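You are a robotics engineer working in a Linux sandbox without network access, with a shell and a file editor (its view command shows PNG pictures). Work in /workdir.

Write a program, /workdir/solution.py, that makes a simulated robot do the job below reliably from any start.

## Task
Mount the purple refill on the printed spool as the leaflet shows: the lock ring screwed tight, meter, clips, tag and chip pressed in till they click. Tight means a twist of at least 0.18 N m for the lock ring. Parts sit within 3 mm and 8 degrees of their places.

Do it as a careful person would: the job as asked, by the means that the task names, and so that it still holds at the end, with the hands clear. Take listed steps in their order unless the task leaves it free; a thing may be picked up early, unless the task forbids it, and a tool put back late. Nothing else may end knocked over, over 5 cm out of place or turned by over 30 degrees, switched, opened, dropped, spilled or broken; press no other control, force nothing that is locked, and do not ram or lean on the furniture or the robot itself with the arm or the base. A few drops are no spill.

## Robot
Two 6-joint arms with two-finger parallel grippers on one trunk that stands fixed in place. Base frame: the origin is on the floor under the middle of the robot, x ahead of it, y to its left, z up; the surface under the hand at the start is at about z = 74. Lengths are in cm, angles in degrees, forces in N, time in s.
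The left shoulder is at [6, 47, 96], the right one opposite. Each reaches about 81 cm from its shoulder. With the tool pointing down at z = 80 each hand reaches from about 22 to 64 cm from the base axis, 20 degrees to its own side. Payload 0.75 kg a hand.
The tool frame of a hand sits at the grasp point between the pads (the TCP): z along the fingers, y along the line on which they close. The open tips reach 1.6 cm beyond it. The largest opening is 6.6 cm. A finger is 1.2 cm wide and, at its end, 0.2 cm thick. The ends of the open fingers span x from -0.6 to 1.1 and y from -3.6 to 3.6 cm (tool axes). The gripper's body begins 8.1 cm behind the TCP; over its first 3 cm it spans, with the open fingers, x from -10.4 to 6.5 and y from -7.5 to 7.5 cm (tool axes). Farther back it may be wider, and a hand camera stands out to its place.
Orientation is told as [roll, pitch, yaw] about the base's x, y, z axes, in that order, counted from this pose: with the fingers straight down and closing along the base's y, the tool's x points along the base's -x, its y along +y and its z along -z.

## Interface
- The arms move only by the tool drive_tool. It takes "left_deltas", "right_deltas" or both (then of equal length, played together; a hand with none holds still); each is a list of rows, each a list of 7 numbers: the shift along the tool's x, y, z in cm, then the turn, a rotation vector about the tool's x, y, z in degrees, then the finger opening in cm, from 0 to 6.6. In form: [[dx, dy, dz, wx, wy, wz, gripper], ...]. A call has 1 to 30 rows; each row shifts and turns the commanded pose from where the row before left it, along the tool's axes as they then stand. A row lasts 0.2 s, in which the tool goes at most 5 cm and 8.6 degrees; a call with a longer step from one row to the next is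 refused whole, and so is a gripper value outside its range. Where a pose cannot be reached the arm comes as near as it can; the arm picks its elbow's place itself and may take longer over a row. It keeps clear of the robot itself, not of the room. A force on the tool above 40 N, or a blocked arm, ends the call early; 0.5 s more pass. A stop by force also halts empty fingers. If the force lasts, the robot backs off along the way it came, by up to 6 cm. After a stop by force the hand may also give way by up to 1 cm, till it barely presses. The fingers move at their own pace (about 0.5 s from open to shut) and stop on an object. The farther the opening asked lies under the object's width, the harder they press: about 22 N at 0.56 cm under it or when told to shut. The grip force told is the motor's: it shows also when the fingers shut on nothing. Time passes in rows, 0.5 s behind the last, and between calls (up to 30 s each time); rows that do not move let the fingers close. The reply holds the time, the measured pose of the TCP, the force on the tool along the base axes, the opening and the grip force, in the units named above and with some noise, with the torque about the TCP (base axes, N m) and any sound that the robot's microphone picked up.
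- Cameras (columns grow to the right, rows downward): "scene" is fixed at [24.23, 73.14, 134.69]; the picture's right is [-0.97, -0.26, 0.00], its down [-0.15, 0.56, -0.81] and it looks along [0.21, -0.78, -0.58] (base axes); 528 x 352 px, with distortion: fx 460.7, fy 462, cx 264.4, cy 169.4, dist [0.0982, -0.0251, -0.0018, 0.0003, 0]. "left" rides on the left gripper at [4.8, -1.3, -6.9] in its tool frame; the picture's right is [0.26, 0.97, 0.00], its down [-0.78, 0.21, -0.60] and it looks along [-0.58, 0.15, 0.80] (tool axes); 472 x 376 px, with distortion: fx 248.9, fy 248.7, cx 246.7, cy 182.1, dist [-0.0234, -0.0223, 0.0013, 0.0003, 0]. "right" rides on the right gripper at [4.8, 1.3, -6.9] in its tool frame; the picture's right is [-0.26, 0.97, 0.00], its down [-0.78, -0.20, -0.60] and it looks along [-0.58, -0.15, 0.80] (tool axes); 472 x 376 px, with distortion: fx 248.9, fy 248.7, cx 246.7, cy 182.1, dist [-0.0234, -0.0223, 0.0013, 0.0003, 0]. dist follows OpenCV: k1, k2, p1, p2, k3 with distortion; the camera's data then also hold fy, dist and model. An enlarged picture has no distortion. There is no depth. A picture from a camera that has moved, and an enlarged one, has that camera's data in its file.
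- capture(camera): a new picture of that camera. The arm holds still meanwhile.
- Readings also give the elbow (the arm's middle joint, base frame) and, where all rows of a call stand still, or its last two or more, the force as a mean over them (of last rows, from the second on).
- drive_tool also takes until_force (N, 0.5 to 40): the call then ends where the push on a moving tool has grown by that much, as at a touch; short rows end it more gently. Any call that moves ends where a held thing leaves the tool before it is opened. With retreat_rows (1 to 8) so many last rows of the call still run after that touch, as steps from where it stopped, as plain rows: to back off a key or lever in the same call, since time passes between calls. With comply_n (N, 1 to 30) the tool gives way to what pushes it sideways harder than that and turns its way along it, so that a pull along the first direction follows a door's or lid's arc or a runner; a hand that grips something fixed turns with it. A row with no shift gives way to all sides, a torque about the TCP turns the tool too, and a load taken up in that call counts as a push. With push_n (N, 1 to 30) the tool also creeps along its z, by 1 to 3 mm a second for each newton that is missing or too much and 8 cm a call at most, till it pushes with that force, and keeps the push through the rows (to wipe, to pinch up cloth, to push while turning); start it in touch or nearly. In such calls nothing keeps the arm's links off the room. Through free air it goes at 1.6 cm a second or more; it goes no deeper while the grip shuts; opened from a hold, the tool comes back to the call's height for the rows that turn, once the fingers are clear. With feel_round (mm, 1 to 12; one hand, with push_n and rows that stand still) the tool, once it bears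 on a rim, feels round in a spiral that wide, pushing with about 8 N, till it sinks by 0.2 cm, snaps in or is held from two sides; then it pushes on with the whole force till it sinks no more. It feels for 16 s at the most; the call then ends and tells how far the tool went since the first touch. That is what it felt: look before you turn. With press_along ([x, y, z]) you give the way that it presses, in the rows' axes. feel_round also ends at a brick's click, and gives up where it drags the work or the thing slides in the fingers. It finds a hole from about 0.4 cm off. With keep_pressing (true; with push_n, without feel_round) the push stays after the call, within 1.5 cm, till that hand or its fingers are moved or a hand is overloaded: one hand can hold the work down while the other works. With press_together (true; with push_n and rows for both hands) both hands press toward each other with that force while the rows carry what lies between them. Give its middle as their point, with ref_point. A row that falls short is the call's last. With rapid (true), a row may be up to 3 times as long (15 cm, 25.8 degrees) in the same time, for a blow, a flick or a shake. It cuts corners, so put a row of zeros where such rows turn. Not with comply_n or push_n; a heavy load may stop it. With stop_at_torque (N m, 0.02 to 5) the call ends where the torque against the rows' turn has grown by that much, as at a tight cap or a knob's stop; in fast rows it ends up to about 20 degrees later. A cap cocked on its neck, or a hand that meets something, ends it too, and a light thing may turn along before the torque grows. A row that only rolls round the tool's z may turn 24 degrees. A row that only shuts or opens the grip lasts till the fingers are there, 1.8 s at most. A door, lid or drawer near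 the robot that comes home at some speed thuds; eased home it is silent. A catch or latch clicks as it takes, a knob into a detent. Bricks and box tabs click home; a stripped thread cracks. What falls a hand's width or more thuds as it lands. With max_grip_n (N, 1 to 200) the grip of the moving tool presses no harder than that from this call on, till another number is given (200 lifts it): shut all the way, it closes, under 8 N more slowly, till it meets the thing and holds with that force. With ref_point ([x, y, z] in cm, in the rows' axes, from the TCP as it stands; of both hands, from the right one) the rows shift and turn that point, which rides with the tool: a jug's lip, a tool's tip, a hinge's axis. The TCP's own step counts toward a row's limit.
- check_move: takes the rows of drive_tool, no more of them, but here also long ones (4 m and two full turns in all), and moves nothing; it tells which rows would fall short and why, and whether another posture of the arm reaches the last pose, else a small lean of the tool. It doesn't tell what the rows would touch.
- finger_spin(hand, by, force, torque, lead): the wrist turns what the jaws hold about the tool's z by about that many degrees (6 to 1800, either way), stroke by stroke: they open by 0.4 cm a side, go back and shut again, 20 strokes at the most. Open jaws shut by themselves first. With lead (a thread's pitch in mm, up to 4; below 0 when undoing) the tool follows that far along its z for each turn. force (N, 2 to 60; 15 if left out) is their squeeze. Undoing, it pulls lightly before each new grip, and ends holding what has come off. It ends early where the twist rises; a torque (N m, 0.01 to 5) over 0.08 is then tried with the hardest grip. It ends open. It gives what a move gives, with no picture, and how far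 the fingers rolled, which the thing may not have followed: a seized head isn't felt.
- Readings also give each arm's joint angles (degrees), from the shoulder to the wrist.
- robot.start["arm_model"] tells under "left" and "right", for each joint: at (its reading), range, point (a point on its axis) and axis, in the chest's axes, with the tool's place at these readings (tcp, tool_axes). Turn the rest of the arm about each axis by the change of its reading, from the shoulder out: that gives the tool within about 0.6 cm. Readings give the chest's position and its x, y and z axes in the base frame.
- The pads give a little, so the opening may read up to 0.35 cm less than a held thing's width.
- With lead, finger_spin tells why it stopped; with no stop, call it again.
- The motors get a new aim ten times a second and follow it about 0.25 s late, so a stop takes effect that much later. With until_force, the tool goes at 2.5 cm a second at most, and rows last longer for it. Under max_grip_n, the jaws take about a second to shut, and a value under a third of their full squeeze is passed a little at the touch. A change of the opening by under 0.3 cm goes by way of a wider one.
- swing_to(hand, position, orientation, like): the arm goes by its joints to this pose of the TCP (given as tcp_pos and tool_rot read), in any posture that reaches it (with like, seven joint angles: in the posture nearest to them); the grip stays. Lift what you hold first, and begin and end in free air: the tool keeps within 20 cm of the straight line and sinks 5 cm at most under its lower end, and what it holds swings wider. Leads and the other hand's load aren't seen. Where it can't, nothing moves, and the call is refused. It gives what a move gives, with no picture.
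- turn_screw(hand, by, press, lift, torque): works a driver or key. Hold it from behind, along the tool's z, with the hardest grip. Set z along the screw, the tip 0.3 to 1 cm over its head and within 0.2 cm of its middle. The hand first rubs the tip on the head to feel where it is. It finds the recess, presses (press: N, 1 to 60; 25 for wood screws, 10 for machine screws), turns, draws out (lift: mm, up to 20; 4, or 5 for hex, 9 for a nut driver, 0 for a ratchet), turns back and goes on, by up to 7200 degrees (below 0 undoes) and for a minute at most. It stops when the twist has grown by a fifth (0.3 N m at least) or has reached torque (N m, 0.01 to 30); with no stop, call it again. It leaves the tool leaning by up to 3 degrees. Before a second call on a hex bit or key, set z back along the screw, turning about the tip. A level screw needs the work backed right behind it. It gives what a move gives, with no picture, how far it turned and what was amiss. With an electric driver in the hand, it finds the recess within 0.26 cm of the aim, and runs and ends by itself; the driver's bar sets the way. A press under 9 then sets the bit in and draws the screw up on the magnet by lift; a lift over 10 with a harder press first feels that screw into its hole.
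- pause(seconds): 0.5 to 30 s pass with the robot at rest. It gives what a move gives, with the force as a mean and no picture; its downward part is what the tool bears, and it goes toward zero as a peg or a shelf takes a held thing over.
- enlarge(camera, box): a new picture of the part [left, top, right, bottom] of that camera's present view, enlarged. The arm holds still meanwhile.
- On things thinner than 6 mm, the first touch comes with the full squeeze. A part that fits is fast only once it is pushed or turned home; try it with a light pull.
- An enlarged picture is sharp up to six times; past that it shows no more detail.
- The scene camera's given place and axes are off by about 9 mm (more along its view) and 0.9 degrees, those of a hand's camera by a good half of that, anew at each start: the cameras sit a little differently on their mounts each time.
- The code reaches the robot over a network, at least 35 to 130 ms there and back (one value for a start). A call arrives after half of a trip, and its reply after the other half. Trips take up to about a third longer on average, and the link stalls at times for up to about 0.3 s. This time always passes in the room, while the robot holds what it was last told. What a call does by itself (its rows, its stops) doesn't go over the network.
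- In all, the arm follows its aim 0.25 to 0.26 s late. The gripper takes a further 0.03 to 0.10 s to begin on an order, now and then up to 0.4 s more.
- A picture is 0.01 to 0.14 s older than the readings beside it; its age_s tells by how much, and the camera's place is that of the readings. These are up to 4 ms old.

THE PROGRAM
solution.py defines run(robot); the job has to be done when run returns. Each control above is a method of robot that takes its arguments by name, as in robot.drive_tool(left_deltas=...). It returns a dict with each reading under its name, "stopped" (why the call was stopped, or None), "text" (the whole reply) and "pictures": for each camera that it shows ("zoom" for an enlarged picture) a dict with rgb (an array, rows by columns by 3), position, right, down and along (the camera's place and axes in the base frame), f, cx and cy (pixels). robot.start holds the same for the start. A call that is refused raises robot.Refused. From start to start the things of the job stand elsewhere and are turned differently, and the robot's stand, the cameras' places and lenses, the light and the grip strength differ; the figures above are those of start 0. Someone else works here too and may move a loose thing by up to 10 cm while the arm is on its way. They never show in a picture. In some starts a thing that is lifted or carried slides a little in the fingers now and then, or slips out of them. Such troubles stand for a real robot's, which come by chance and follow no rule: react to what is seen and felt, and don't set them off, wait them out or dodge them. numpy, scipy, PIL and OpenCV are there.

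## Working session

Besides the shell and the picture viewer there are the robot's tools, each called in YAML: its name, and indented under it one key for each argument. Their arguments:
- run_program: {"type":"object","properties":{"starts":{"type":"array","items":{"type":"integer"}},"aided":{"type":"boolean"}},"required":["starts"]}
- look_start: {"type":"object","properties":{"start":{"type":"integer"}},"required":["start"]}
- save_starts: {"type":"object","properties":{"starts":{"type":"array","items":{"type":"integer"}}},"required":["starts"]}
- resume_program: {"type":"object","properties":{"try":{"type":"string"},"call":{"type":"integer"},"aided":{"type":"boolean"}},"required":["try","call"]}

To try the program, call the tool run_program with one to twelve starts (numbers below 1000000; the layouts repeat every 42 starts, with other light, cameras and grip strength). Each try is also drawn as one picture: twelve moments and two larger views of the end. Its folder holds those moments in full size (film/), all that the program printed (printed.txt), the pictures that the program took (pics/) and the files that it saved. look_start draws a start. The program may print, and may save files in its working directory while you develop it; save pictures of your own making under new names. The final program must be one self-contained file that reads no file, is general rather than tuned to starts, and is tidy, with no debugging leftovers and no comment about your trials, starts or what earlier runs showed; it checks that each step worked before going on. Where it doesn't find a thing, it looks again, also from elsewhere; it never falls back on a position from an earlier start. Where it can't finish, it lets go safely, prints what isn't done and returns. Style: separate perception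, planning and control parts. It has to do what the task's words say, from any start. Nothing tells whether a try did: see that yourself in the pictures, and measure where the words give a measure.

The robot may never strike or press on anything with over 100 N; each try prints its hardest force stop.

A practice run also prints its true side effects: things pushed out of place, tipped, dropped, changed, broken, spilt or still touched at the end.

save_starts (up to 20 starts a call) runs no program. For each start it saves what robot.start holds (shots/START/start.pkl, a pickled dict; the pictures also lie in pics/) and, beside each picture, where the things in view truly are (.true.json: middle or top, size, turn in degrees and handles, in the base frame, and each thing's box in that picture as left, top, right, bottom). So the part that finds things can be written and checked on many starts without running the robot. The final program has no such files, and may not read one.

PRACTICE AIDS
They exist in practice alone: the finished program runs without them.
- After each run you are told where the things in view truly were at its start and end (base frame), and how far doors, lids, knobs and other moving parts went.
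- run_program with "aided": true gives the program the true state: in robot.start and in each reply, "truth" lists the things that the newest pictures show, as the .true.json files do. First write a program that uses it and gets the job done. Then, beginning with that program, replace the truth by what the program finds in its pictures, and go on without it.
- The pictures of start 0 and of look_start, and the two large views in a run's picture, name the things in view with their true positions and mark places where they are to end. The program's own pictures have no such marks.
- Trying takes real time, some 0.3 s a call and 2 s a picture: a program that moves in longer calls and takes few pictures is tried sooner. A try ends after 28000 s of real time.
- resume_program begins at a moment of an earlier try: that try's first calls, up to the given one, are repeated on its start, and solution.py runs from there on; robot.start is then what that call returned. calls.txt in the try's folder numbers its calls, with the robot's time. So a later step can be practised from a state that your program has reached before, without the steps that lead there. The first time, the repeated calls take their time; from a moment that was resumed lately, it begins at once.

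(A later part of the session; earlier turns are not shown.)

```bash
cd /workdir && cat src/25_models.py src/50_arm.py
```

```text
# ======================================================================
# Perception: the parts' shapes.
# ======================================================================

@dataclass(frozen=True, eq=False)
class Grip:
    """Where the fingertips take a part: at these headings, this far above its foot and beside its axis."""
    headings: tuple
    width: float
    height: float
    offset: float = 0.0
    steepest: float = 55


@dataclass(frozen=True, eq=False)
class Mark:
    """Seen from above at this height, one circle is richer in a colour than another, by this contrast at least."""
    colour: Callable
    height: float
    rich: float
    poor: float
    contrast: float


@dataclass(frozen=True, eq=False)
class Part:
    name: str
    edges: Callable          # the eye's place -> [(colour channel, edge)]
    body: tuple = ()         # tubes (inner radius, outer radius, foot, top); all but the first may hide its edges
    symmetry: int = 360      # the turn after which it looks the same; 0 if it is round
    mark: Mark = None
    grips: tuple = ()

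    @property
    def radius(self):
        return max(tube[1] for tube in self.body)

    @property
    def height(self):
        return max(tube[3] for tube in self.body)


def plate_edges():
    z, edges = PLATE_HEIGHT, [arc(PLATE_RADIUS, PLATE_HEIGHT, count=90)]
    for start, end in ((-22, 22), (38, 72), (108, 142), (158, 202), (218, 245), (295, 322)):
        edges += [flipped(arc(5.57, z, start, end, 8)), arc(3.39, z, start + 5, end - 5, 5)]
    for angle, half in ((30, 0.6), (90, 1.1), (150, 0.6), (210, 0.6), (270, 1.8), (330, 0.6)):
        sides = np.r_[line([3.45, -half, z], [5.2, -half, z]), line([5.2, half, z], [3.45, half, z])]
        edges.append(placed(turn("z", angle), sides))
    return np.concatenate(edges)


def hub_edges():
    """The plate, and the top of the neck; on its far side the thread's crest makes the outline."""
    z, plate = HUB_HEIGHT, plate_edges()
    slot = [line([1.95, 0.53, z], [2.13, 0.53, z], 7), line([2.13, -0.53, z], [1.95, -0.53, z], 7)]
    bore = [placed(turn("z", angle), line([1.97, 0.55, z], [1.97, -0.55, z], 3)) for angle in range(30, 360, 30)]
    rim, crest = arc(2.19, z, 17, 343, 44), arc(2.28, z - 0.12, 17, 343, 80)
    return lambda eye: [(pale, plate), (grey, np.concatenate([near_side(rim, eye), far_side(crest, eye), *slot, *bore]))]


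def lobed_edge(z, count=96):
    edge = arc(1, z, count=count)
    angle = 12 * np.arctan2(edge[:, 1], edge[:, 0])[:, None]
    outward, along = edge[:, :3] * [1, 1, 0], edge[:, 3:]
    return np.c_[outward * (2.88 + 0.082 * np.cos(angle)) + [0, 0, z], along - 0.34 * np.sin(angle) * outward]


def fixed_edges(*edges):
    return lambda eye: edges


def block_edges(top_colour, side_colour, half_x, half_y, top, foot):
    upper, lower = rectangle(half_x, half_y, top, 12), rectangle(half_x, half_y, foot, 12)
    return lambda eye: [(top_colour, far_side(upper, eye)), (any_colour, near_side(upper, eye)),
                        (side_colour, near_side(lower, eye))]


def near_side(edge, eye):
    return edge[facing(edge, eye)]


def far_side(edge, eye):
    return edge[~facing(edge, eye)]


def coil_edges(eye):
    return [(violet, far_side(arc(5.79, 4.13, count=90), eye)), (warm, np.r_[arc(3.0, 4.13), flipped(arc(2.69, 4.13))])]


def pod_edges(eye):
    return [(pale, np.r_[arc(1.85, 5.57), near_side(arc(1.85, 0.1), eye)])]


def tipped_pod_edges(eye):
    """The end that faces the eye, the outline of the other end, and the flanks."""
    eye = apply(inverse(POD_AXIS), eye)
    end, radius = np.sign(eye[2]), max(np.hypot(*eye[:2]), 1.85)
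    heading, half = np.degrees([np.arctan2(eye[1], eye[0]), np.arccos(1.85 / radius)])
    flanks = [placed(turn("z", heading + side), line([1.85, 0, -2.6], [1.85, 0, 2.6], 24)) for side in (half, -half)]
    edge = np.concatenate([arc(1.73, 2.85 * end, count=40), near_side(arc(1.83, -2.73 * end), eye), *flanks])
    return [(any_colour, placed(POD_AXIS, edge))]


def meter_edges(eye):
    return [(pale, rectangle(1.3, 0.7, 1.73, 14)), (black, far_side(arc(2.23, 1.64, count=80), eye))]


def against_anything(part):
    """The part's shape for any light and background: its edges may step either way."""
    return replace(part, edges=lambda eye: [(any_colour, edge) for _, edge in part.edges(eye)])


def fingertips(opening):
    """The inner edges of both fingertips, about the middle between them."""
    y = opening / 2
    edge = np.r_[line([-1.2, -y - 0.19, -2], [-0.5, -y, 0], 20), line([-0.5, -y, 0], [0.5, -y, 0], 20)]
    return Part("fingers", fixed_edges((dark, np.r_[edge, flipped(edge * [1, -1, 1, 1, -1, 1])])))


ANY_WAY, ALONG, ACROSS = tuple(range(0, 360, 15)), (0, 180), (90, 270)
PLATE_MARK = Mark(pale, PLATE_HEIGHT, 6.3, 7.7, 0.2)

HUB = Part("hub", hub_edges(),
           ((0, PLATE_RADIUS, 0, PLATE_HEIGHT), (1.9, 2.53, 0, SHOULDER_HEIGHT), (2.0, 2.2, 0, HUB_HEIGHT)),
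           360, PLATE_MARK, (Grip(tuple(h for h in ANY_WAY if abs(wrap(h - 90, 180)) > 35), 4.45, 5.4),))
COIL = Part("coil", coil_edges, ((2.7, 5.8, 0, 4.2),), 0, Mark(violet, 4.13, 4.3, 2.0, 0.45),
            (Grip(ANY_WAY, 3.1, 3.2, 4.25, 33), Grip(ANY_WAY, 3.1, 3.2, -4.25, 33)))
FLANGE = Part("flange", fixed_edges((pale, np.r_[plate_edges(), arc(2.87, 1.09, 15, 345),
                                                 flipped(arc(2.345, 1.09, 15, 345))])),
              ((2.35, PLATE_RADIUS, 0, PLATE_HEIGHT), (2.35, 2.87, 0, 1.15)),
              360, PLATE_MARK, (Grip(tuple(h for h in ANY_WAY if abs(wrap(h, 180)) > 35), 5.75, 0.5),))
RING = Part("lock ring", fixed_edges((warm, np.r_[lobed_edge(1.17), flipped(arc(2.31, 1.12))])),
            ((2.3, 2.85, 0, 1.2),), 30, Mark(warm, 1.15, 2.6, 1.0, 0.4), (Grip(ANY_WAY[::2], 5.9, 0.4),))
POD = Part("pod", pod_edges, ((0, 1.85, 0, 5.7),), 0, Mark(pale, 5.6, 1.2, 2.5, 0.35), (Grip(ANY_WAY, 3.7, 4.6),))
POD_AXIS = shift(z=1.85) @ turn("y", 90)
TIPPED_POD = Part("tipped pod", tipped_pod_edges, ((0, 3.0, 0, 3.7),), 180, Mark(pale, 1.85, 0.9, 4.2, 0.35),
                  (Grip(ALONG, 3.7, 1.0), Grip(ACROSS, 5.7, 1.4)))
METER = Part("meter", meter_edges, ((0, 2.25, 0, 1.7),), 180, Mark(pale, 1.7, 0.45, 1.85, 0.4),
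             (Grip(ANY_WAY, 4.5, 1.15),))
CLIP = Part("clip", block_edges(green, green, 0.595, 0.99, 1.27, 0), ((0, 1.1, 0, 1.3),), 180,
            Mark(green, 1.2, 0.45, 2.0, 0.21), (Grip(ALONG, 2.0, 0.5), Grip(ACROSS, 1.2, 0.5)))
TAG = Part("tag", block_edges(pale, any_colour, 1.3, 0.7, 1.21, 0.1), ((0, 1.4, 0, 1.2),), 180,
           Mark(pale, 1.2, 0.45, 2.0, 0.45), (Grip(ALONG, 1.4, 0.6), Grip(ACROSS, 2.6, 0.6)))
CHIP = Part("chip", block_edges(violet, violet, 0.7, 0.7, 1.19, 0.08), ((0, 0.9, 0, 1.2),), 90,
            Mark(violet, 1.2, 0.35, 2.0, 0.35), (Grip(ALONG + ACROSS, 1.4, 0.6),))
LOOK_ALIKE = {HUB: FLANGE, FLANGE: HUB, METER: TAG, TAG: METER}
LOOK_ON_SPOOL = {COIL: replace(COIL, body=(*COIL.body, (0, 2.4, 0, HUB_HEIGHT - PLATE_HEIGHT))),
                 FLANGE: replace(FLANGE, edges=fixed_edges((pale, plate_edges())), body=(FLANGE.body[0], (0, 2.95, 0, 2.5))),
                 POD: replace(POD, edges=fixed_edges((pale, arc(1.745, 5.7))))}


@dataclass(frozen=True, eq=False)
class Seat:
    """Where a part belongs on another. It meets that one `entry` over the seat and is let go `end` over it."""
    part: Part
    base: Part
    origin: tuple
    entry: float
    end: float = 0.0
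    clicks: bool = False

    def poses(self):
        return [upright(*self.origin, yaw) for yaw in range(0, 360, self.part.symmetry or 15)]


SEATS = (
    Seat(COIL, HUB, (0, 0, PLATE_HEIGHT), 6.75, 3.8),
    Seat(FLANGE, HUB, (0, 0, SHOULDER_HEIGHT), 2.5, -0.1),
    Seat(RING, HUB, (0, 0, SHOULDER_HEIGHT + RING_DOWN), 1.25, 0.7),
    Seat(POD, HUB, (0, 0, 0.4), 6.7, 2.4),
    Seat(METER, FLANGE, (0, 0, 1.65), 0.85, clicks=True),
    Seat(CLIP, FLANGE, (6.29, 0, 0.39), 0.53, clicks=True),
    Seat(CLIP, FLANGE, (-6.29, 0, 0.39), 0.53, clicks=True),
    Seat(TAG, FLANGE, (0, -4.57, 0.42), 0.4, clicks=True),
    Seat(CHIP, FLANGE, (0, 4.59, 0.42), 0.4, clicks=True),
)


@dataclass(eq=False)
class Thing:
    part: Part
    place: np.ndarray = None     # where it was last seen
    level: float = 0.0           # how far over the table its foot is
    sure: bool = False           # whether it can be taken to be still there
    fallen: bool = False         # whether it has fallen, so that it may lie tipped, askew or on other things

    @property
    def shapes(self):
        return (POD, TIPPED_POD) if self.fallen and self.part in (POD, TIPPED_POD) else (self.part,)

    @property
    def look(self):
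        """The part's shape, without what the spool covers or shades of it."""
        return LOOK_ON_SPOOL.get(self.part, self.part) if self.level else self.part

    @property
    def middle(self):
        return apply(self.place, [0, 0, self.part.height / 2])


# ======================================================================
# Control: one arm with its hand and camera.
# ======================================================================

def to_rows(path):
    """The steps along a path of tool poses, as the robot takes them."""
    return np.array([to_twist(inverse(a) @ b) for a, b in zip(path, path[1:])]) * np.r_[1, 1, 1, [180 / np.pi] * 3]


class Arm:
    """Drives the true tool pose, which is the read one with the calibration's corrections."""

    DEAD_BAND = np.radians([0.08, 0.67, 0.38, 0.16, 0.21, 0.08])
    NOTICEABLE = np.radians([0.04, 0.12, 0.2, 0.2, 0.15, 0.1])
    WOBBLE = np.outer(np.repeat([-1.7, 1.5, -1.35, 1.2, -1.05, 0.9, -0.7], 2), np.radians([0.08, 0.62, -0.38, 0.17, -0.25, 0.08]))

    def __init__(self, robot, hand):
        self.robot, self.hand = robot, hand
        self.chain = Chain(robot.start, hand)
        self.lens = robot.start["pictures"][hand]
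        self.told_mount = inverse(self.chain.rest_tool) @ camera_pose(self.lens)
        self.correct(np.zeros(15))
        self.joints, self.aim, self.lag = self.chain.rest.copy(), self.chain.rest.copy(), np.zeros(6)
        self.grip, self.clicks = WIDE_OPEN, 0
        self.read(robot.start)

    def correct(self, corrections):
        """Take on joint offsets (6), a shift of the fingers (3) and a twist of the camera's mount (6)."""
        self.corrections = np.array(corrections)
        self.offsets, self.finger_shift = corrections[:6], shift(*corrections[6:9])
        self.mount = self.told_mount @ from_twist(corrections[9:])

    def true_tool(self, joints):
        return self.chain.forward(joints + self.offsets) @ self.finger_shift

    def joints_for(self, tool):
        return self.chain.posture(tool @ inverse(self.finger_shift)) - self.offsets

    @property
    def tool(self):
        return self.true_tool(self.joints)

    def read(self, reply):
        roll, pitch, yaw = reply[f"{self.hand}_tool_rot"]
        told = upright(*reply[f"{self.hand}_tcp_pos"], yaw) @ turn("y", pitch) @ turn("x", roll) @ turn("y", 180)
        self.joints = self.chain.solve(told, np.radians(reply[f"{self.hand}_joint angles"])[Chain.JOINTS])
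        self.opening = reply[f"{self.hand}_opening"]
        self.twist = reply[f"{self.hand}_torque"][2]
        self.squeeze = reply[f"{self.hand}_gripper_force"]

    def call(self, control, **arguments):
        """Use one of the robot's controls, and listen for a click."""
        reply = getattr(self.robot, control)(**arguments)
        self.clicks += "snap" in str(reply.get("heard"))
        return reply

    def deltas(self, rows):
        return {f"{self.hand}_deltas": [[*map(float, row), float(self.grip)] for row in rows]}

    def drive(self, rows):
        """Play rows of six numbers with the present grip; returns why they were stopped, if they were."""
        for first in range(0, len(rows), 30):
            reply = self.call("drive_tool", **self.deltas(rows[first:first + 30]))
            self.read(reply)
            if reply["stopped"]:
                return reply["stopped"]
        return None

    def can_reach(self, tool):
        """Whether the robot finds that it can take this tool pose without meeting itself."""
        rows = self.rows(self.aim, self.joints_for(tool), 4.0)
        rows = to_rows(self.chain.path(self.aim, self.joints_for(tool), min(len(rows), 30)))
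        return "fall short" not in self.call("check_move", **self.deltas(rows))["text"]

    def rows(self, first, last, pace):
        """Rows that lead the commanded pose from one joint aim to another."""
        steps = to_rows(self.chain.path(first, last, 8)).reshape(8, 2, 3)
        shifts, turns = np.linalg.norm(steps, axis=2).max(0) * 8
        return to_rows(self.chain.path(first, last, int(max(shifts / pace, turns / min(7.5, 2.5 * pace + 1))) + 1))

    def between(self, start, end, count):
        return self.chain.path(self.joints_for(start), self.joints_for(end), count, start, end)

    def move(self, goal, pace=4.0):
        """One move toward the goal. It first takes up the slack that friction leaves in the joints."""
        change = self.joints_for(goal) - self.joints
        slack = np.clip(np.abs(change) / self.NOTICEABLE, 0, 1) * (np.sign(change) * self.DEAD_BAND - self.lag)
        return self.steer([(self.aim + slack, 4.0), (self.aim + slack + change, pace)])

    def settle(self, goal):
        """Move to a goal close by, with a dying wobble of the aim that shakes the joints free of their friction."""
        aim = self.aim - self.lag + self.joints_for(goal) - self.joints
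        stopped = self.steer([(aim, 0.6), *((aim + swing, 4.0) for swing in self.WOBBLE), (aim, 4.0)])
        self.lag = self.lag * bool(stopped)
        return stopped

    def steer(self, legs):
        """Lead the command along these legs (joint aim, pace), keeping track of what friction holds back."""
        aims, paces = zip(*legs)
        before, rows = self.joints, list(map(self.rows, [self.aim, *aims], aims, paces))
        stopped = self.drive(np.concatenate(rows))
        moved = self.joints - before
        lag = np.clip(self.lag + aims[-1] - self.aim - moved, -self.DEAD_BAND, self.DEAD_BAND)
        self.lag = np.where(np.abs(moved) > np.radians(0.15), np.sign(moved) * self.DEAD_BAND, lag)
        self.aim = self.joints + self.lag if stopped else aims[-1]
        return stopped

    def lean(self, force, rest, pace=0.3):
        """Press straight down with this force, by aiming past the resting aim as far as the joints give."""
        give = self.chain.give(self.joints, [0, 0, -force])
        return self.steer([(rest + give, pace)])

    def set_grip(self, opening):
        self.grip = opening
        self.drive([np.zeros(6)])

    def photograph(self, point=None, radius=None):
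        """An enlarged picture of the ball of this radius around a point, or else of the whole view."""
        height, width = self.lens["rgb"].shape[:2]
        half = middle = np.array([width, height]) / 2
        if point is not None:
            x, y, depth = apply(inverse(self.tool @ self.mount), point)
            slant = 1 + (x * x + y * y) / depth ** 2
            half = half * np.clip(self.lens["f"] * radius * slant / depth / half[1], 1 / 6, 1)
            middle = np.array([x, y]) / depth * self.lens["f"] + [self.lens["cx"], self.lens["cy"]]
            middle = np.clip(middle, half, np.array([width, height]) - half)
        box = [float(value) for value in np.r_[middle - half, middle + half]]
        return Picture(self.call("enlarge", camera=self.hand, box=box)["pictures"]["zoom"], self)

    def sight(self, rise=17):
        """The camera's frame on the hand, turned so that its z axis passes above the fingers."""
        return self.mount @ turn("x", rise)

    def viewpoint(self, point, distance, axes):
        """The tool pose with these axes that has the point in sight at this distance."""
        return pose(axes[:3, :3], point - axes[:3, :3] @ apply(self.sight(), [0, 0, distance]))

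    def aimed(self, tool, point):
        """The tool pose turned on the spot, as little as needed, to have the point in sight."""
        for _ in range(6):
            sight = tool @ self.sight()
            way = point - sight[:3, 3]
            tool = displaced(tool, np.r_[0, 0, 0, np.cross(sight[:3, 2], way / np.linalg.norm(way))])
        return tool
```

```bash
cd /workdir && cat src/40_planning.py src/30_calibration.py
```

```text
# ======================================================================
# Planning: where the spool is put together, which hand takes a part how,
# from where it looks, and on what way it goes.
# ======================================================================

def hand_points(opening, camera):
    """Points on the outside of the hand, in the tool's frame: (fingers, body and camera)."""
    fingers = [[x, side * (opening / 2 + y), TIP[2] - back]
               for back in (0, 0.8, 1.6, 2.5, 3.5, 5, 7) for side in (-1, 1)
               for x, y in ((-0.3 - 0.35 * back, 0.1 * back), (0.7 + 0.23 * back, 0.15 + 0.36 * back),
                            (-0.3 - 0.1 * back, 0.15 + 0.36 * back), (0.7 + 0.23 * back, 0))]
    body = [[x, y, -8.1] for x in np.linspace(-10.4, 6.5, 7) for y in np.linspace(-7.5, 7.5, 6)]
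    body += [[x, y, z] for x in (-10.4, 6.5) for y in (-7.5, 0, 7.5) for z in (-11, -16)]
    lens = apply(camera, [[x, y, z] for x in (-2, 0, 2) for y in (-2, 2) for z in (0, -2.3)])
    return np.array(fingers), np.r_[body, lens]


def moved_points(poses, points):
    return np.einsum("nij,mj->nmi", poses[:, :3, :3], points) + poses[:, None, :3, 3]


def strain(arm, tools):
    """How awkward these tool poses are for the arm: 0 for easy, infinite for out of reach."""
    wrist = tools[:, :3, 3] - Chain.WRIST * tools[:, :3, 2] - arm.chain.shoulder
    span = np.linalg.norm(wrist, axis=1)
    azimuth = np.arctan2(wrist[:, 1], wrist[:, 0])
    slope = np.arcsin(wrist[:, 2] / span) - np.arccos(np.clip(span / FULL_SPAN, 0, 1))
    forearm = np.c_[np.cos(slope) * np.cos(azimuth), np.cos(slope) * np.sin(azimuth), np.sin(slope)]
    hinge = np.cross(forearm, tools[:, :3, 2])
    hinge /= np.linalg.norm(hinge, axis=1)[:, None]
    bend = np.degrees(np.arccos((forearm * tools[:, :3, 2]).sum(1)))
    roll = np.degrees(np.arccos(np.clip((hinge * tools[:, :3, 1]).sum(1), -1, 1)))
    level = hinge[:, 1] * np.cos(azimuth) - hinge[:, 0] * np.sin(azimuth)
    possible = (span < FULL_SPAN - 1.0) & (span > 22) & (bend > 14) & (bend < 116) & (roll < 160) & (level > 0.2)
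    cost = (np.maximum(span - 52, 0) / 4) ** 2 + (roll / 150) ** 4 + (np.maximum(32 - bend, 0) / 8) ** 2
    return np.where(possible, cost, np.inf)


def drawn_in(arm, tool):
    """The tool pose, drawn level toward the shoulder if the arm is too short for it."""
    wrist = arm.chain.to_wrist(tool)
    share = np.sqrt((FULL_SPAN - 0.9) ** 2 - wrist[2] ** 2) / np.hypot(*wrist[:2])
    return shift(*wrist[:2] * min(share - 1, 0)) @ tool


def outward(arm, point):
    """The heading from the shoulder to a point."""
    return np.degrees(np.arctan2(*(point - arm.chain.shoulder)[1::-1]))


class Layout:
    """What is known of the table: the parts, the spool made of them, the mat, and the leaflet behind it."""

    def __init__(self):
        self.table = TABLE
        self.hub = Thing(HUB)
        self.spool, self.loose = [self.hub], [Thing(seat.part) for seat in SEATS]
        self.reserved, self.shunned = {}, []
        self.spots, self.room = np.zeros((0, 2)), np.zeros(0)
        self.far_edge = [0], [NEAREST_LEAFLET]

    @property
    def things(self):
        return [thing for thing in self.spool + self.loose if thing.place is not None]

    @property
    def lying(self):
        return [thing for thing in self.loose if thing.place is not None]

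    def mounted(self, *parts):
        """The last of these parts that went on the spool."""
        return [thing for thing in self.spool if thing.part in parts][-1]

    def in_sight(self):
        """The things that show from above: the spool's top, and the loose ones from large to small."""
        return [self.mounted(HUB, COIL, FLANGE), *sorted(self.loose, key=lambda thing: -thing.part.radius)]

    def move(self, thing, place):
        """Note a thing's place; all that is on the spool moves with its large parts."""
        if thing in self.spool[:3] and thing.place is not None:
            change = place @ inverse(thing.place)
            for other in self.spool:
                other.place, other.sure = change @ other.place, True
        thing.place, thing.sure = place, True

    def doubt_all(self):
        for thing in self.things:
            thing.sure = False

    def set_ground(self, mat_cells, wood_cells):
        mat = whole_mat(mat_cells)
        room = cv2.distanceTransform(mat, cv2.DIST_L2, 5)[::4, ::4] * CELL
        self.spots, self.room = GRID[::4, ::4][room > 0], room[room > 0]
        self.far_edge = free_depth(mat, wood_cells)

    def clearance(self, points, without=()):
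        """The distance from each point to the nearest part, the leaflet or the robot's trunk."""
        x, y, z = np.moveaxis(points, -1, 0)
        distance = np.minimum(x - TRUNK_FRONT, np.interp(y, *self.far_edge) + LEAFLET_SLOPE * (z - self.table) - x)
        for thing in self.things:
            if thing not in without:
                local = apply(inverse(thing.place), points)
                radius = np.hypot(local[..., 0], local[..., 1])
                for _, outer, foot, top in thing.part.body:
                    beyond = np.maximum(local[..., 2] - top, foot - local[..., 2])
                    distance = np.minimum(distance, np.maximum(radius - outer, beyond))
        return distance

    def crowding(self, arm, tools, opening, held=None):
        """How near the hand comes to things at these poses: 0 for well clear, infinite for touching."""
        fingers, body = (moved_points(tools, points) for points in hand_points(opening, arm.mount))
        room = np.minimum(self.clearance(body).min(1), body[..., 2].min(1) - self.table) - 0.5
        room = np.minimum(room, 4 * self.clearance(fingers, [held]).min(1))
        cost = np.where(room > 0.2, (np.maximum(2 - room, 0)) ** 2, np.inf)
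        for owner, tool, penalty in self.shunned:
            if owner is arm:
                cost[np.abs((tools - tool) * [5, 5, 5, 1]).max((1, 2)) < 1] += penalty
        return cost

    def free_spots(self, thing):
        """Spots on the mat where this thing can be set down, and how much room there is to spare."""
        room = self.room + 1
        for other in self.things:
            if other is not thing:
                room = np.minimum(room, np.hypot(*(self.spots - other.place[:2, 3]).T) - other.part.radius)
        for other, spot in self.reserved.items():
            if other is not thing:
                room = np.minimum(room, np.hypot(*(self.spots - spot).T) - other.part.radius - 1.5)
        spare = room - thing.part.radius
        return self.spots[spare > 1.2], spare[spare > 1.2]

    def in_the_way(self, thing, spot):
        return [other for other in self.lying if other is not thing
                and np.hypot(*(other.place[:2, 3] - spot)) < thing.part.radius + other.part.radius + 1.5]

    def without_small_things(self):
        cleared = copy(self)
        cleared.loose = [thing for thing in self.loose if thing.part.radius > RING.radius]
        return cleared


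def choose_site(layout, arms):
    """Where the spool is best put together: in easy reach, with little to clear away or to pass
    from hand to hand, and not where a hand has to lean to reach a far part."""
    sites = np.r_[[layout.hub.place[:2, 3]], layout.spots[layout.room > PLATE_RADIUS + 0.3]]
    reaches = np.array([np.hypot(*(sites - arm.chain.shoulder[:2]).T) for arm in arms])
    cost = (np.maximum(reaches.min(0) - 46, 0) / 5) ** 2 + 100 * (reaches.min(0) > 55)
    cost += (np.maximum(37 - sites[:, 0], 0) / 2) ** 2 + 2 * (np.arange(len(sites)) > 0)
    cost += np.maximum(sites[:, 0] + 10 - np.interp(sites[:, 1], *layout.far_edge), 0) ** 2
    for thing in layout.lying:
        radius = thing.part.radius
        apart = np.hypot(*(sites - thing.place[:2, 3]).T) - PLATE_RADIUS - radius
        cost += np.where(apart < 1.5, 1.5 + 0.2 * radius ** 2, 0.3 * np.maximum(3.5 - apart, 0))
        to_shoulders = np.array([(arm.chain.shoulder - thing.middle)[:2] for arm in arms])
        distances = np.hypot(*to_shoulders.T)
        cost += ~((reaches < 60) & (distances < 63)[:, None]).any(0) * (0.5 + 0.2 * radius)
        if distances.min() > 58 and thing.part is not COIL:
            leaning_hand = thing.middle[:2] + 10 * to_shoulders[distances.argmin()] / distances.min()
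            cost += np.clip(15 - np.hypot(*(sites - leaning_hand).T), 0, 5) * (apart >= 1.5)
    return sites[cost.argmin()]


def opening_for(grip, askew=0):
    return min(grip.width + 1.3 + abs(askew) / 20, WIDE_OPEN)


def grasp_pose(part, grip, heading, tilt):
    """The tool's pose in the part's frame; a tilted finger keeps its lower corner at the grip's height."""
    forward = min(part.height - grip.height, 1.2) / 2 * np.tan(np.radians(tilt))
    tips = shift(forward, grip.offset, grip.height + 0.5 * abs(np.sin(np.radians(tilt))))
    return turn("z", heading) @ tips @ tool_down(0, tilt) @ shift(*-TIP)


@dataclass
class Transfer:
    """One hand's way of taking a thing and bringing it to a place."""
    arm: "Arm"
    grip: Grip
    grasp: np.ndarray
    goal: np.ndarray
    final: bool = True
    askew: float = 0.0       # by how much the shutting fingers turn the thing into that grasp

    def tool_for(self, place):
        return place @ turn("z", self.askew) @ self.grasp


class Planner:
    """Weighs all grasps of one thing, for both hands."""

    TILTS = (0, 10, -10, 18, -18, 26, -26, 33, -33, 39, 44, 48, 54)
    ASKEW = (0, 14, -14, 28, -28)
    RELAY_COST = 5.0

    def __init__(self, layout, arms, thing):
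        self.layout, self.arms, self.thing = layout, arms, thing
        choices = [(grip, heading, tilt) for grip in thing.part.grips for heading in grip.headings
                   for tilt in self.TILTS if abs(tilt) <= grip.steepest]
        self.grips = [grip for grip, _, _ in choices]
        self.tilts = np.array([tilt for _, _, tilt in choices])
        self.slant = (self.tilts / 18) ** 2 + 0.3 * (self.tilts < 0)
        self.grasps = np.array([grasp_pose(thing.part, *choice) for choice in choices])
        self.picking = {arm: self.cost(arm, thing.place) + self.slant for arm in arms}

    def reaching(self, arm, place, rise=4):
        tools = place @ self.grasps
        return np.maximum(strain(arm, tools), 0.5 * strain(arm, shift(z=rise) @ tools))

    def cost(self, arm, place, rise=4, askew=0):
        place = place @ turn("z", askew)
        cost = self.reaching(arm, place, rise)
        for grip in self.thing.part.grips:
            chosen = np.isfinite(cost) & [other is grip for other in self.grips]
            if chosen.any():
                cost[chosen] += self.layout.crowding(arm, place @ self.grasps[chosen], opening_for(grip, askew), self.thing)
        return cost

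    def fetching(self, arm):
        """The cost of each grasp, and how askew it is, if a small block need not be taken squarely."""
        angles = np.array(self.ASKEW if self.thing.part in (CLIP, TAG, CHIP) else [0])
        costs = np.array([self.cost(arm, self.thing.place, askew=angle) + abs(angle) ** 0.5 for angle in angles])
        return costs.min(0) + self.slant, angles[costs.argmin(0)]

    def plan(self, goals, rise, steepest):
        """The next transfer toward one of the goals: straight there, or to a spot where it is taken anew."""
        best, least, onward = None, np.inf, {}
        for arm in self.arms:
            costs = np.array([self.cost(arm, goal, rise) for goal in goals])
            onward[arm] = np.where(np.abs(self.tilts) <= steepest, costs.min(0) + self.slant, np.inf)
            total = self.picking[arm] + onward[arm]
            k = total.argmin()
            if total[k] < least:
                best, least = Transfer(arm, self.grips[k], self.grasps[k], goals[costs[:, k].argmin()]), total[k]
        if least > self.RELAY_COST:
            relay, cost = self.relay(onward)
            if cost + self.RELAY_COST < least:
                return relay
        return best

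    def relay(self, onward):
        """The best transfer to a free spot from which the hands go on at these costs, and the cost of it all."""
        spots, spare = self.layout.free_spots(self.thing)
        symmetry = self.thing.part.symmetry
        places = [(upright(*spot, self.layout.table, yaw), np.maximum(3 - room, 0))
                  for spot, room in zip(spots, spare) if not (spot % (2 if len(spots) < 600 else 3)).any()
                  for yaw in range(0, symmetry or 1, 90 if symmetry > 180 else 30)]
        fetching = {arm: self.fetching(arm) for arm in self.arms}

        def both_legs(place, narrow, weigh):
            costs = {arm: weigh(arm, place) for arm in self.arms}
            arm = min(self.arms, key=lambda arm: (fetching[arm][0] + costs[arm]).min())
            first, askew = fetching[arm][0] + costs[arm], fetching[arm][1]
            second = min((onward[other] + costs[other] + self.slant).min() for other in self.arms)
            k = first.argmin()
            cost = first[k] + second + narrow + gap(place, self.thing.place) / 30
            return Transfer(arm, self.grips[k], self.grasps[k], place, False, askew[k]), cost

        places.sort(key=lambda entry: both_legs(*entry, self.reaching)[1])
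        options = [both_legs(*entry, self.cost) for entry in places[:60]]
        return min([(None, np.inf)] + options, key=lambda option: option[1])


def standing_poses(layout, pod):
    """Poses of the tipped pod in which it stands on either end, at free spots nearby."""
    spots, spare = layout.free_spots(pod)
    order = np.argsort(np.hypot(*(spots - pod.place[:2, 3]).T) / 10 - np.minimum(spare, 5))
    return [upright(*spot, layout.table + POD.height / 2, yaw) @ turn("y", end) @ inverse(POD_AXIS)
            for spot in spots[order[:180:6]] for yaw in range(0, 360, 45) for end in (0, 180)]


def view_of(layout, arm, tool, thing):
    """The share of a thing's edges that the hand's camera would see from this tool pose."""
    picture = Picture(arm.lens, arm)
    picture.joints = arm.joints_for(tool)
    return coverage(picture.behind([other for other in layout.things if other is not thing]), thing.part, thing.place)


def choose_view(layout, arm, thing, heading):
    """A tool pose from which the camera sees a thing well, looking along about this heading; None if there is none."""
    options = [(side, tilt, extra) for side in (*(heading + np.arange(0, 360, 45)), outward(arm, thing.middle))
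               for tilt in (0, 10, 20, 30, 40, -12, -24) for extra in (0, 4, 9)]
    tools = np.array([arm.viewpoint(thing.middle, 15 + thing.part.radius + extra, tool_down(side, tilt))
                      for side, tilt, extra in options])
    cost = strain(arm, tools) + layout.crowding(arm, shift(z=-1.5) @ tools, arm.grip)
    cost += [abs(wrap(side - heading)) / 90 + (tilt / 20) ** 2 + extra / 9 for side, tilt, extra in options]
    for k in np.argsort(cost)[:20]:
        cost[k] -= 100 + 6 * view_of(layout, arm, tools[k], thing) if np.isfinite(cost[k]) else 0
    return tools[cost.argmin()] if np.isfinite(cost.min()) else None


def choose_peek(layout, arm, hover, held, base):
    """A tool pose beside the hovering one from which the camera sees the base past the held thing."""
    hold, place = inverse(arm.tool) @ held.place, held.place
    tools = np.array([shift(*step[:2]) @ hover for step in np.r_[arc(5, 0, count=8), arc(9, 0, count=12)]])
    cost = strain(arm, tools) / 20 + layout.crowding(arm, tools, arm.opening, held)
    for k in np.flatnonzero(np.isfinite(cost)):
        held.place = tools[k] @ hold
        cost[k] += gap(tools[k], arm.tool) / 200 - view_of(layout, arm, tools[k], base)
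    held.place = place
    return tools[cost.argmin()] if np.isfinite(cost.min()) else hover


def way(layout, arm, goal, held=None):
    """Tool poses that lead to the goal with hand and load clear of things. A load is kept as low as can be."""
    start, count = arm.tool, 24
    points = np.concatenate(hand_points(max(arm.opening, arm.grip), arm.mount))
    lowest = min(start[2, 3], goal[2, 3])
    if held:
        radius = held.part.radius
        foot = np.concatenate([arc(share * radius, 0, count=16)[:, :3] for share in (0.1, 0.6, 1)])
        points = np.r_[points, apply(inverse(start) @ held.place, foot)]
    elif gap(start, goal) > 8:
        lowest = max(lowest, layout.table + HUB_HEIGHT + 4)
    line, levels = arm.between(start, goal, count), lowest + np.arange(16)
    paths = np.array([[drawn_in(arm, shift(z=level - tool[2, 3]) @ tool) for tool in line] for level in levels])
    swept = moved_points(paths.reshape(-1, 4, 4), points)
    room = np.minimum(layout.clearance(swept, [held]).min(1), swept[..., 2].min(1) - layout.table)
    needed = np.minimum(room, 1.4).reshape(len(levels), -1).round(1).argmax(0)
    level = needed.max()
    if not held:
        return [drawn_in(arm, shift(z=max(levels[level] - end[2, 3], 0)) @ end) for end in (start, goal)] + [goal]
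    splits = [(needed[:k + 1].max(), k, needed[k:].max()) for k in range(count + 1)]
    first, k, second = min(splits, key=lambda split: split[0] * split[1] + split[2] * (count - split[1]))
    if abs(first - second) < 3:
        return [paths[level, 0], paths[level, -1], goal]
    return [paths[first, 0], paths[first, k], paths[second, k], paths[second, -1], goal]


def choose_rest(layout, arm, held, otherwise):
    """The nearest free place where the hand can set down what it holds."""
    spots, _ = layout.free_spots(held)
    places = np.array([upright(*spot, layout.table, yaw_of(held.place)) for spot in spots]).reshape(-1, 4, 4)
    tools = places @ inverse(held.place) @ arm.tool
    cost = strain(arm, tools) + layout.crowding(arm, tools, WIDE_OPEN, held)
    cost += np.hypot(*(spots - held.place[:2, 3]).T) / 5
    return places[cost.argmin()] if np.isfinite(cost).any() else otherwise


# ======================================================================
# Perception: calibrating joints and hand cameras from what the cameras see.
# ======================================================================

def fit_mount(arm, picture):
    """Where the camera sits on the hand, from a picture of the fingertips, and how well that fits."""
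    picture.fingers, shape = (), fingertips(picture.opening)
    tips = search(picture, shape, arm.tool @ shift(*TIP), 1.2, scales=np.arange(0.84, 1.17, 0.02))
    fit = refine(picture, shape, tips, [0.3, 0.3, 0.3, 0.3, 0.3, 0.6], (0.15, 0.08, 0.04, 0.03, 0.03))
    return shift(*TIP) @ inverse(fit.place) @ picture.camera, fit.support


class Calibration:
    """Joint offsets and camera mounts under which all sightings of the level plates agree."""

    ARM_SPREAD = np.r_[np.radians([1, 1, 1, 2.5, 2.5, 2.5]), [0.08] * 3, [0.6] * 3, np.radians([0.5] * 3)]
    SIGHTING_SPREAD = np.r_[0.04, 0.04, 0.04, np.radians([0.2, 0.2, 0.12])]
    MOUNT_SPREAD = np.r_[0.01, 0.01, 0.02, np.radians([0.5, 0.5, 0.2])]

    def __init__(self, arms):
        self.arms, self.table = arms, TABLE
        self.sightings, self.mounts, self.landmarks = [], [], {}

    def add_mount(self, arm, mount):
        self.mounts.append((arm, mount))

    def add_sighting(self, picture, landmark, place):
        self.sightings.append((picture.arm, picture.joints, landmark, inverse(picture.camera) @ place))
        self.landmarks.setdefault(landmark, np.r_[place[:2, 3], yaw_of(place)])

    def place_of(self, landmark):
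        x, y, yaw = self.landmarks[landmark]
        return upright(x, y, self.table, yaw)

    def error_of(self, sighting):
        arm, joints, landmark, seen = sighting
        return difference(arm.true_tool(joints) @ arm.mount @ seen, self.place_of(landmark)) / self.SIGHTING_SPREAD

    def is_sound(self, arm):
        """Whether this arm has sightings enough, and nearly all of them agree."""
        agree = [np.abs(self.error_of(sighting)).max() < 6 for sighting in self.sightings if sighting[0] is arm]
        return sum(agree) >= max(5, 0.75 * len(agree)) and any(owner is arm for owner, _ in self.mounts)

    def solve(self):
        values = np.concatenate([arm.corrections for arm in self.arms] + [[self.table], *self.landmarks.values()])
        for tolerance in (np.inf, np.inf, 6, 4, 3):
            misfit = self._misfit(values)
            slopes = np.transpose([self._misfit(values + 1e-4 * unit) - misfit for unit in np.eye(len(values))]) / 1e-4
            weights = 1 / np.sqrt(1 + (misfit / tolerance) ** 2)
            values = values - np.linalg.lstsq(slopes * weights[:, None], misfit * weights, rcond=None)[0]
        self._misfit(values)

    def _misfit(self, values):
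        misfit = []
        for arm in self.arms:
            arm.correct(values[:15])
            misfit.append(values[:15] / self.ARM_SPREAD)
            values = values[15:]
        self.table = values[0]
        self.landmarks = dict(zip(self.landmarks, values[1:].reshape(-1, 3)))
        misfit.append([(self.table - TABLE) / 0.1])
        for arm, mount in self.mounts:
            misfit.append(to_twist(shift(*-TIP) @ arm.mount @ inverse(mount) @ shift(*TIP)) / self.MOUNT_SPREAD)
        return np.concatenate(misfit + [self.error_of(sighting) for sighting in self.sightings])
```

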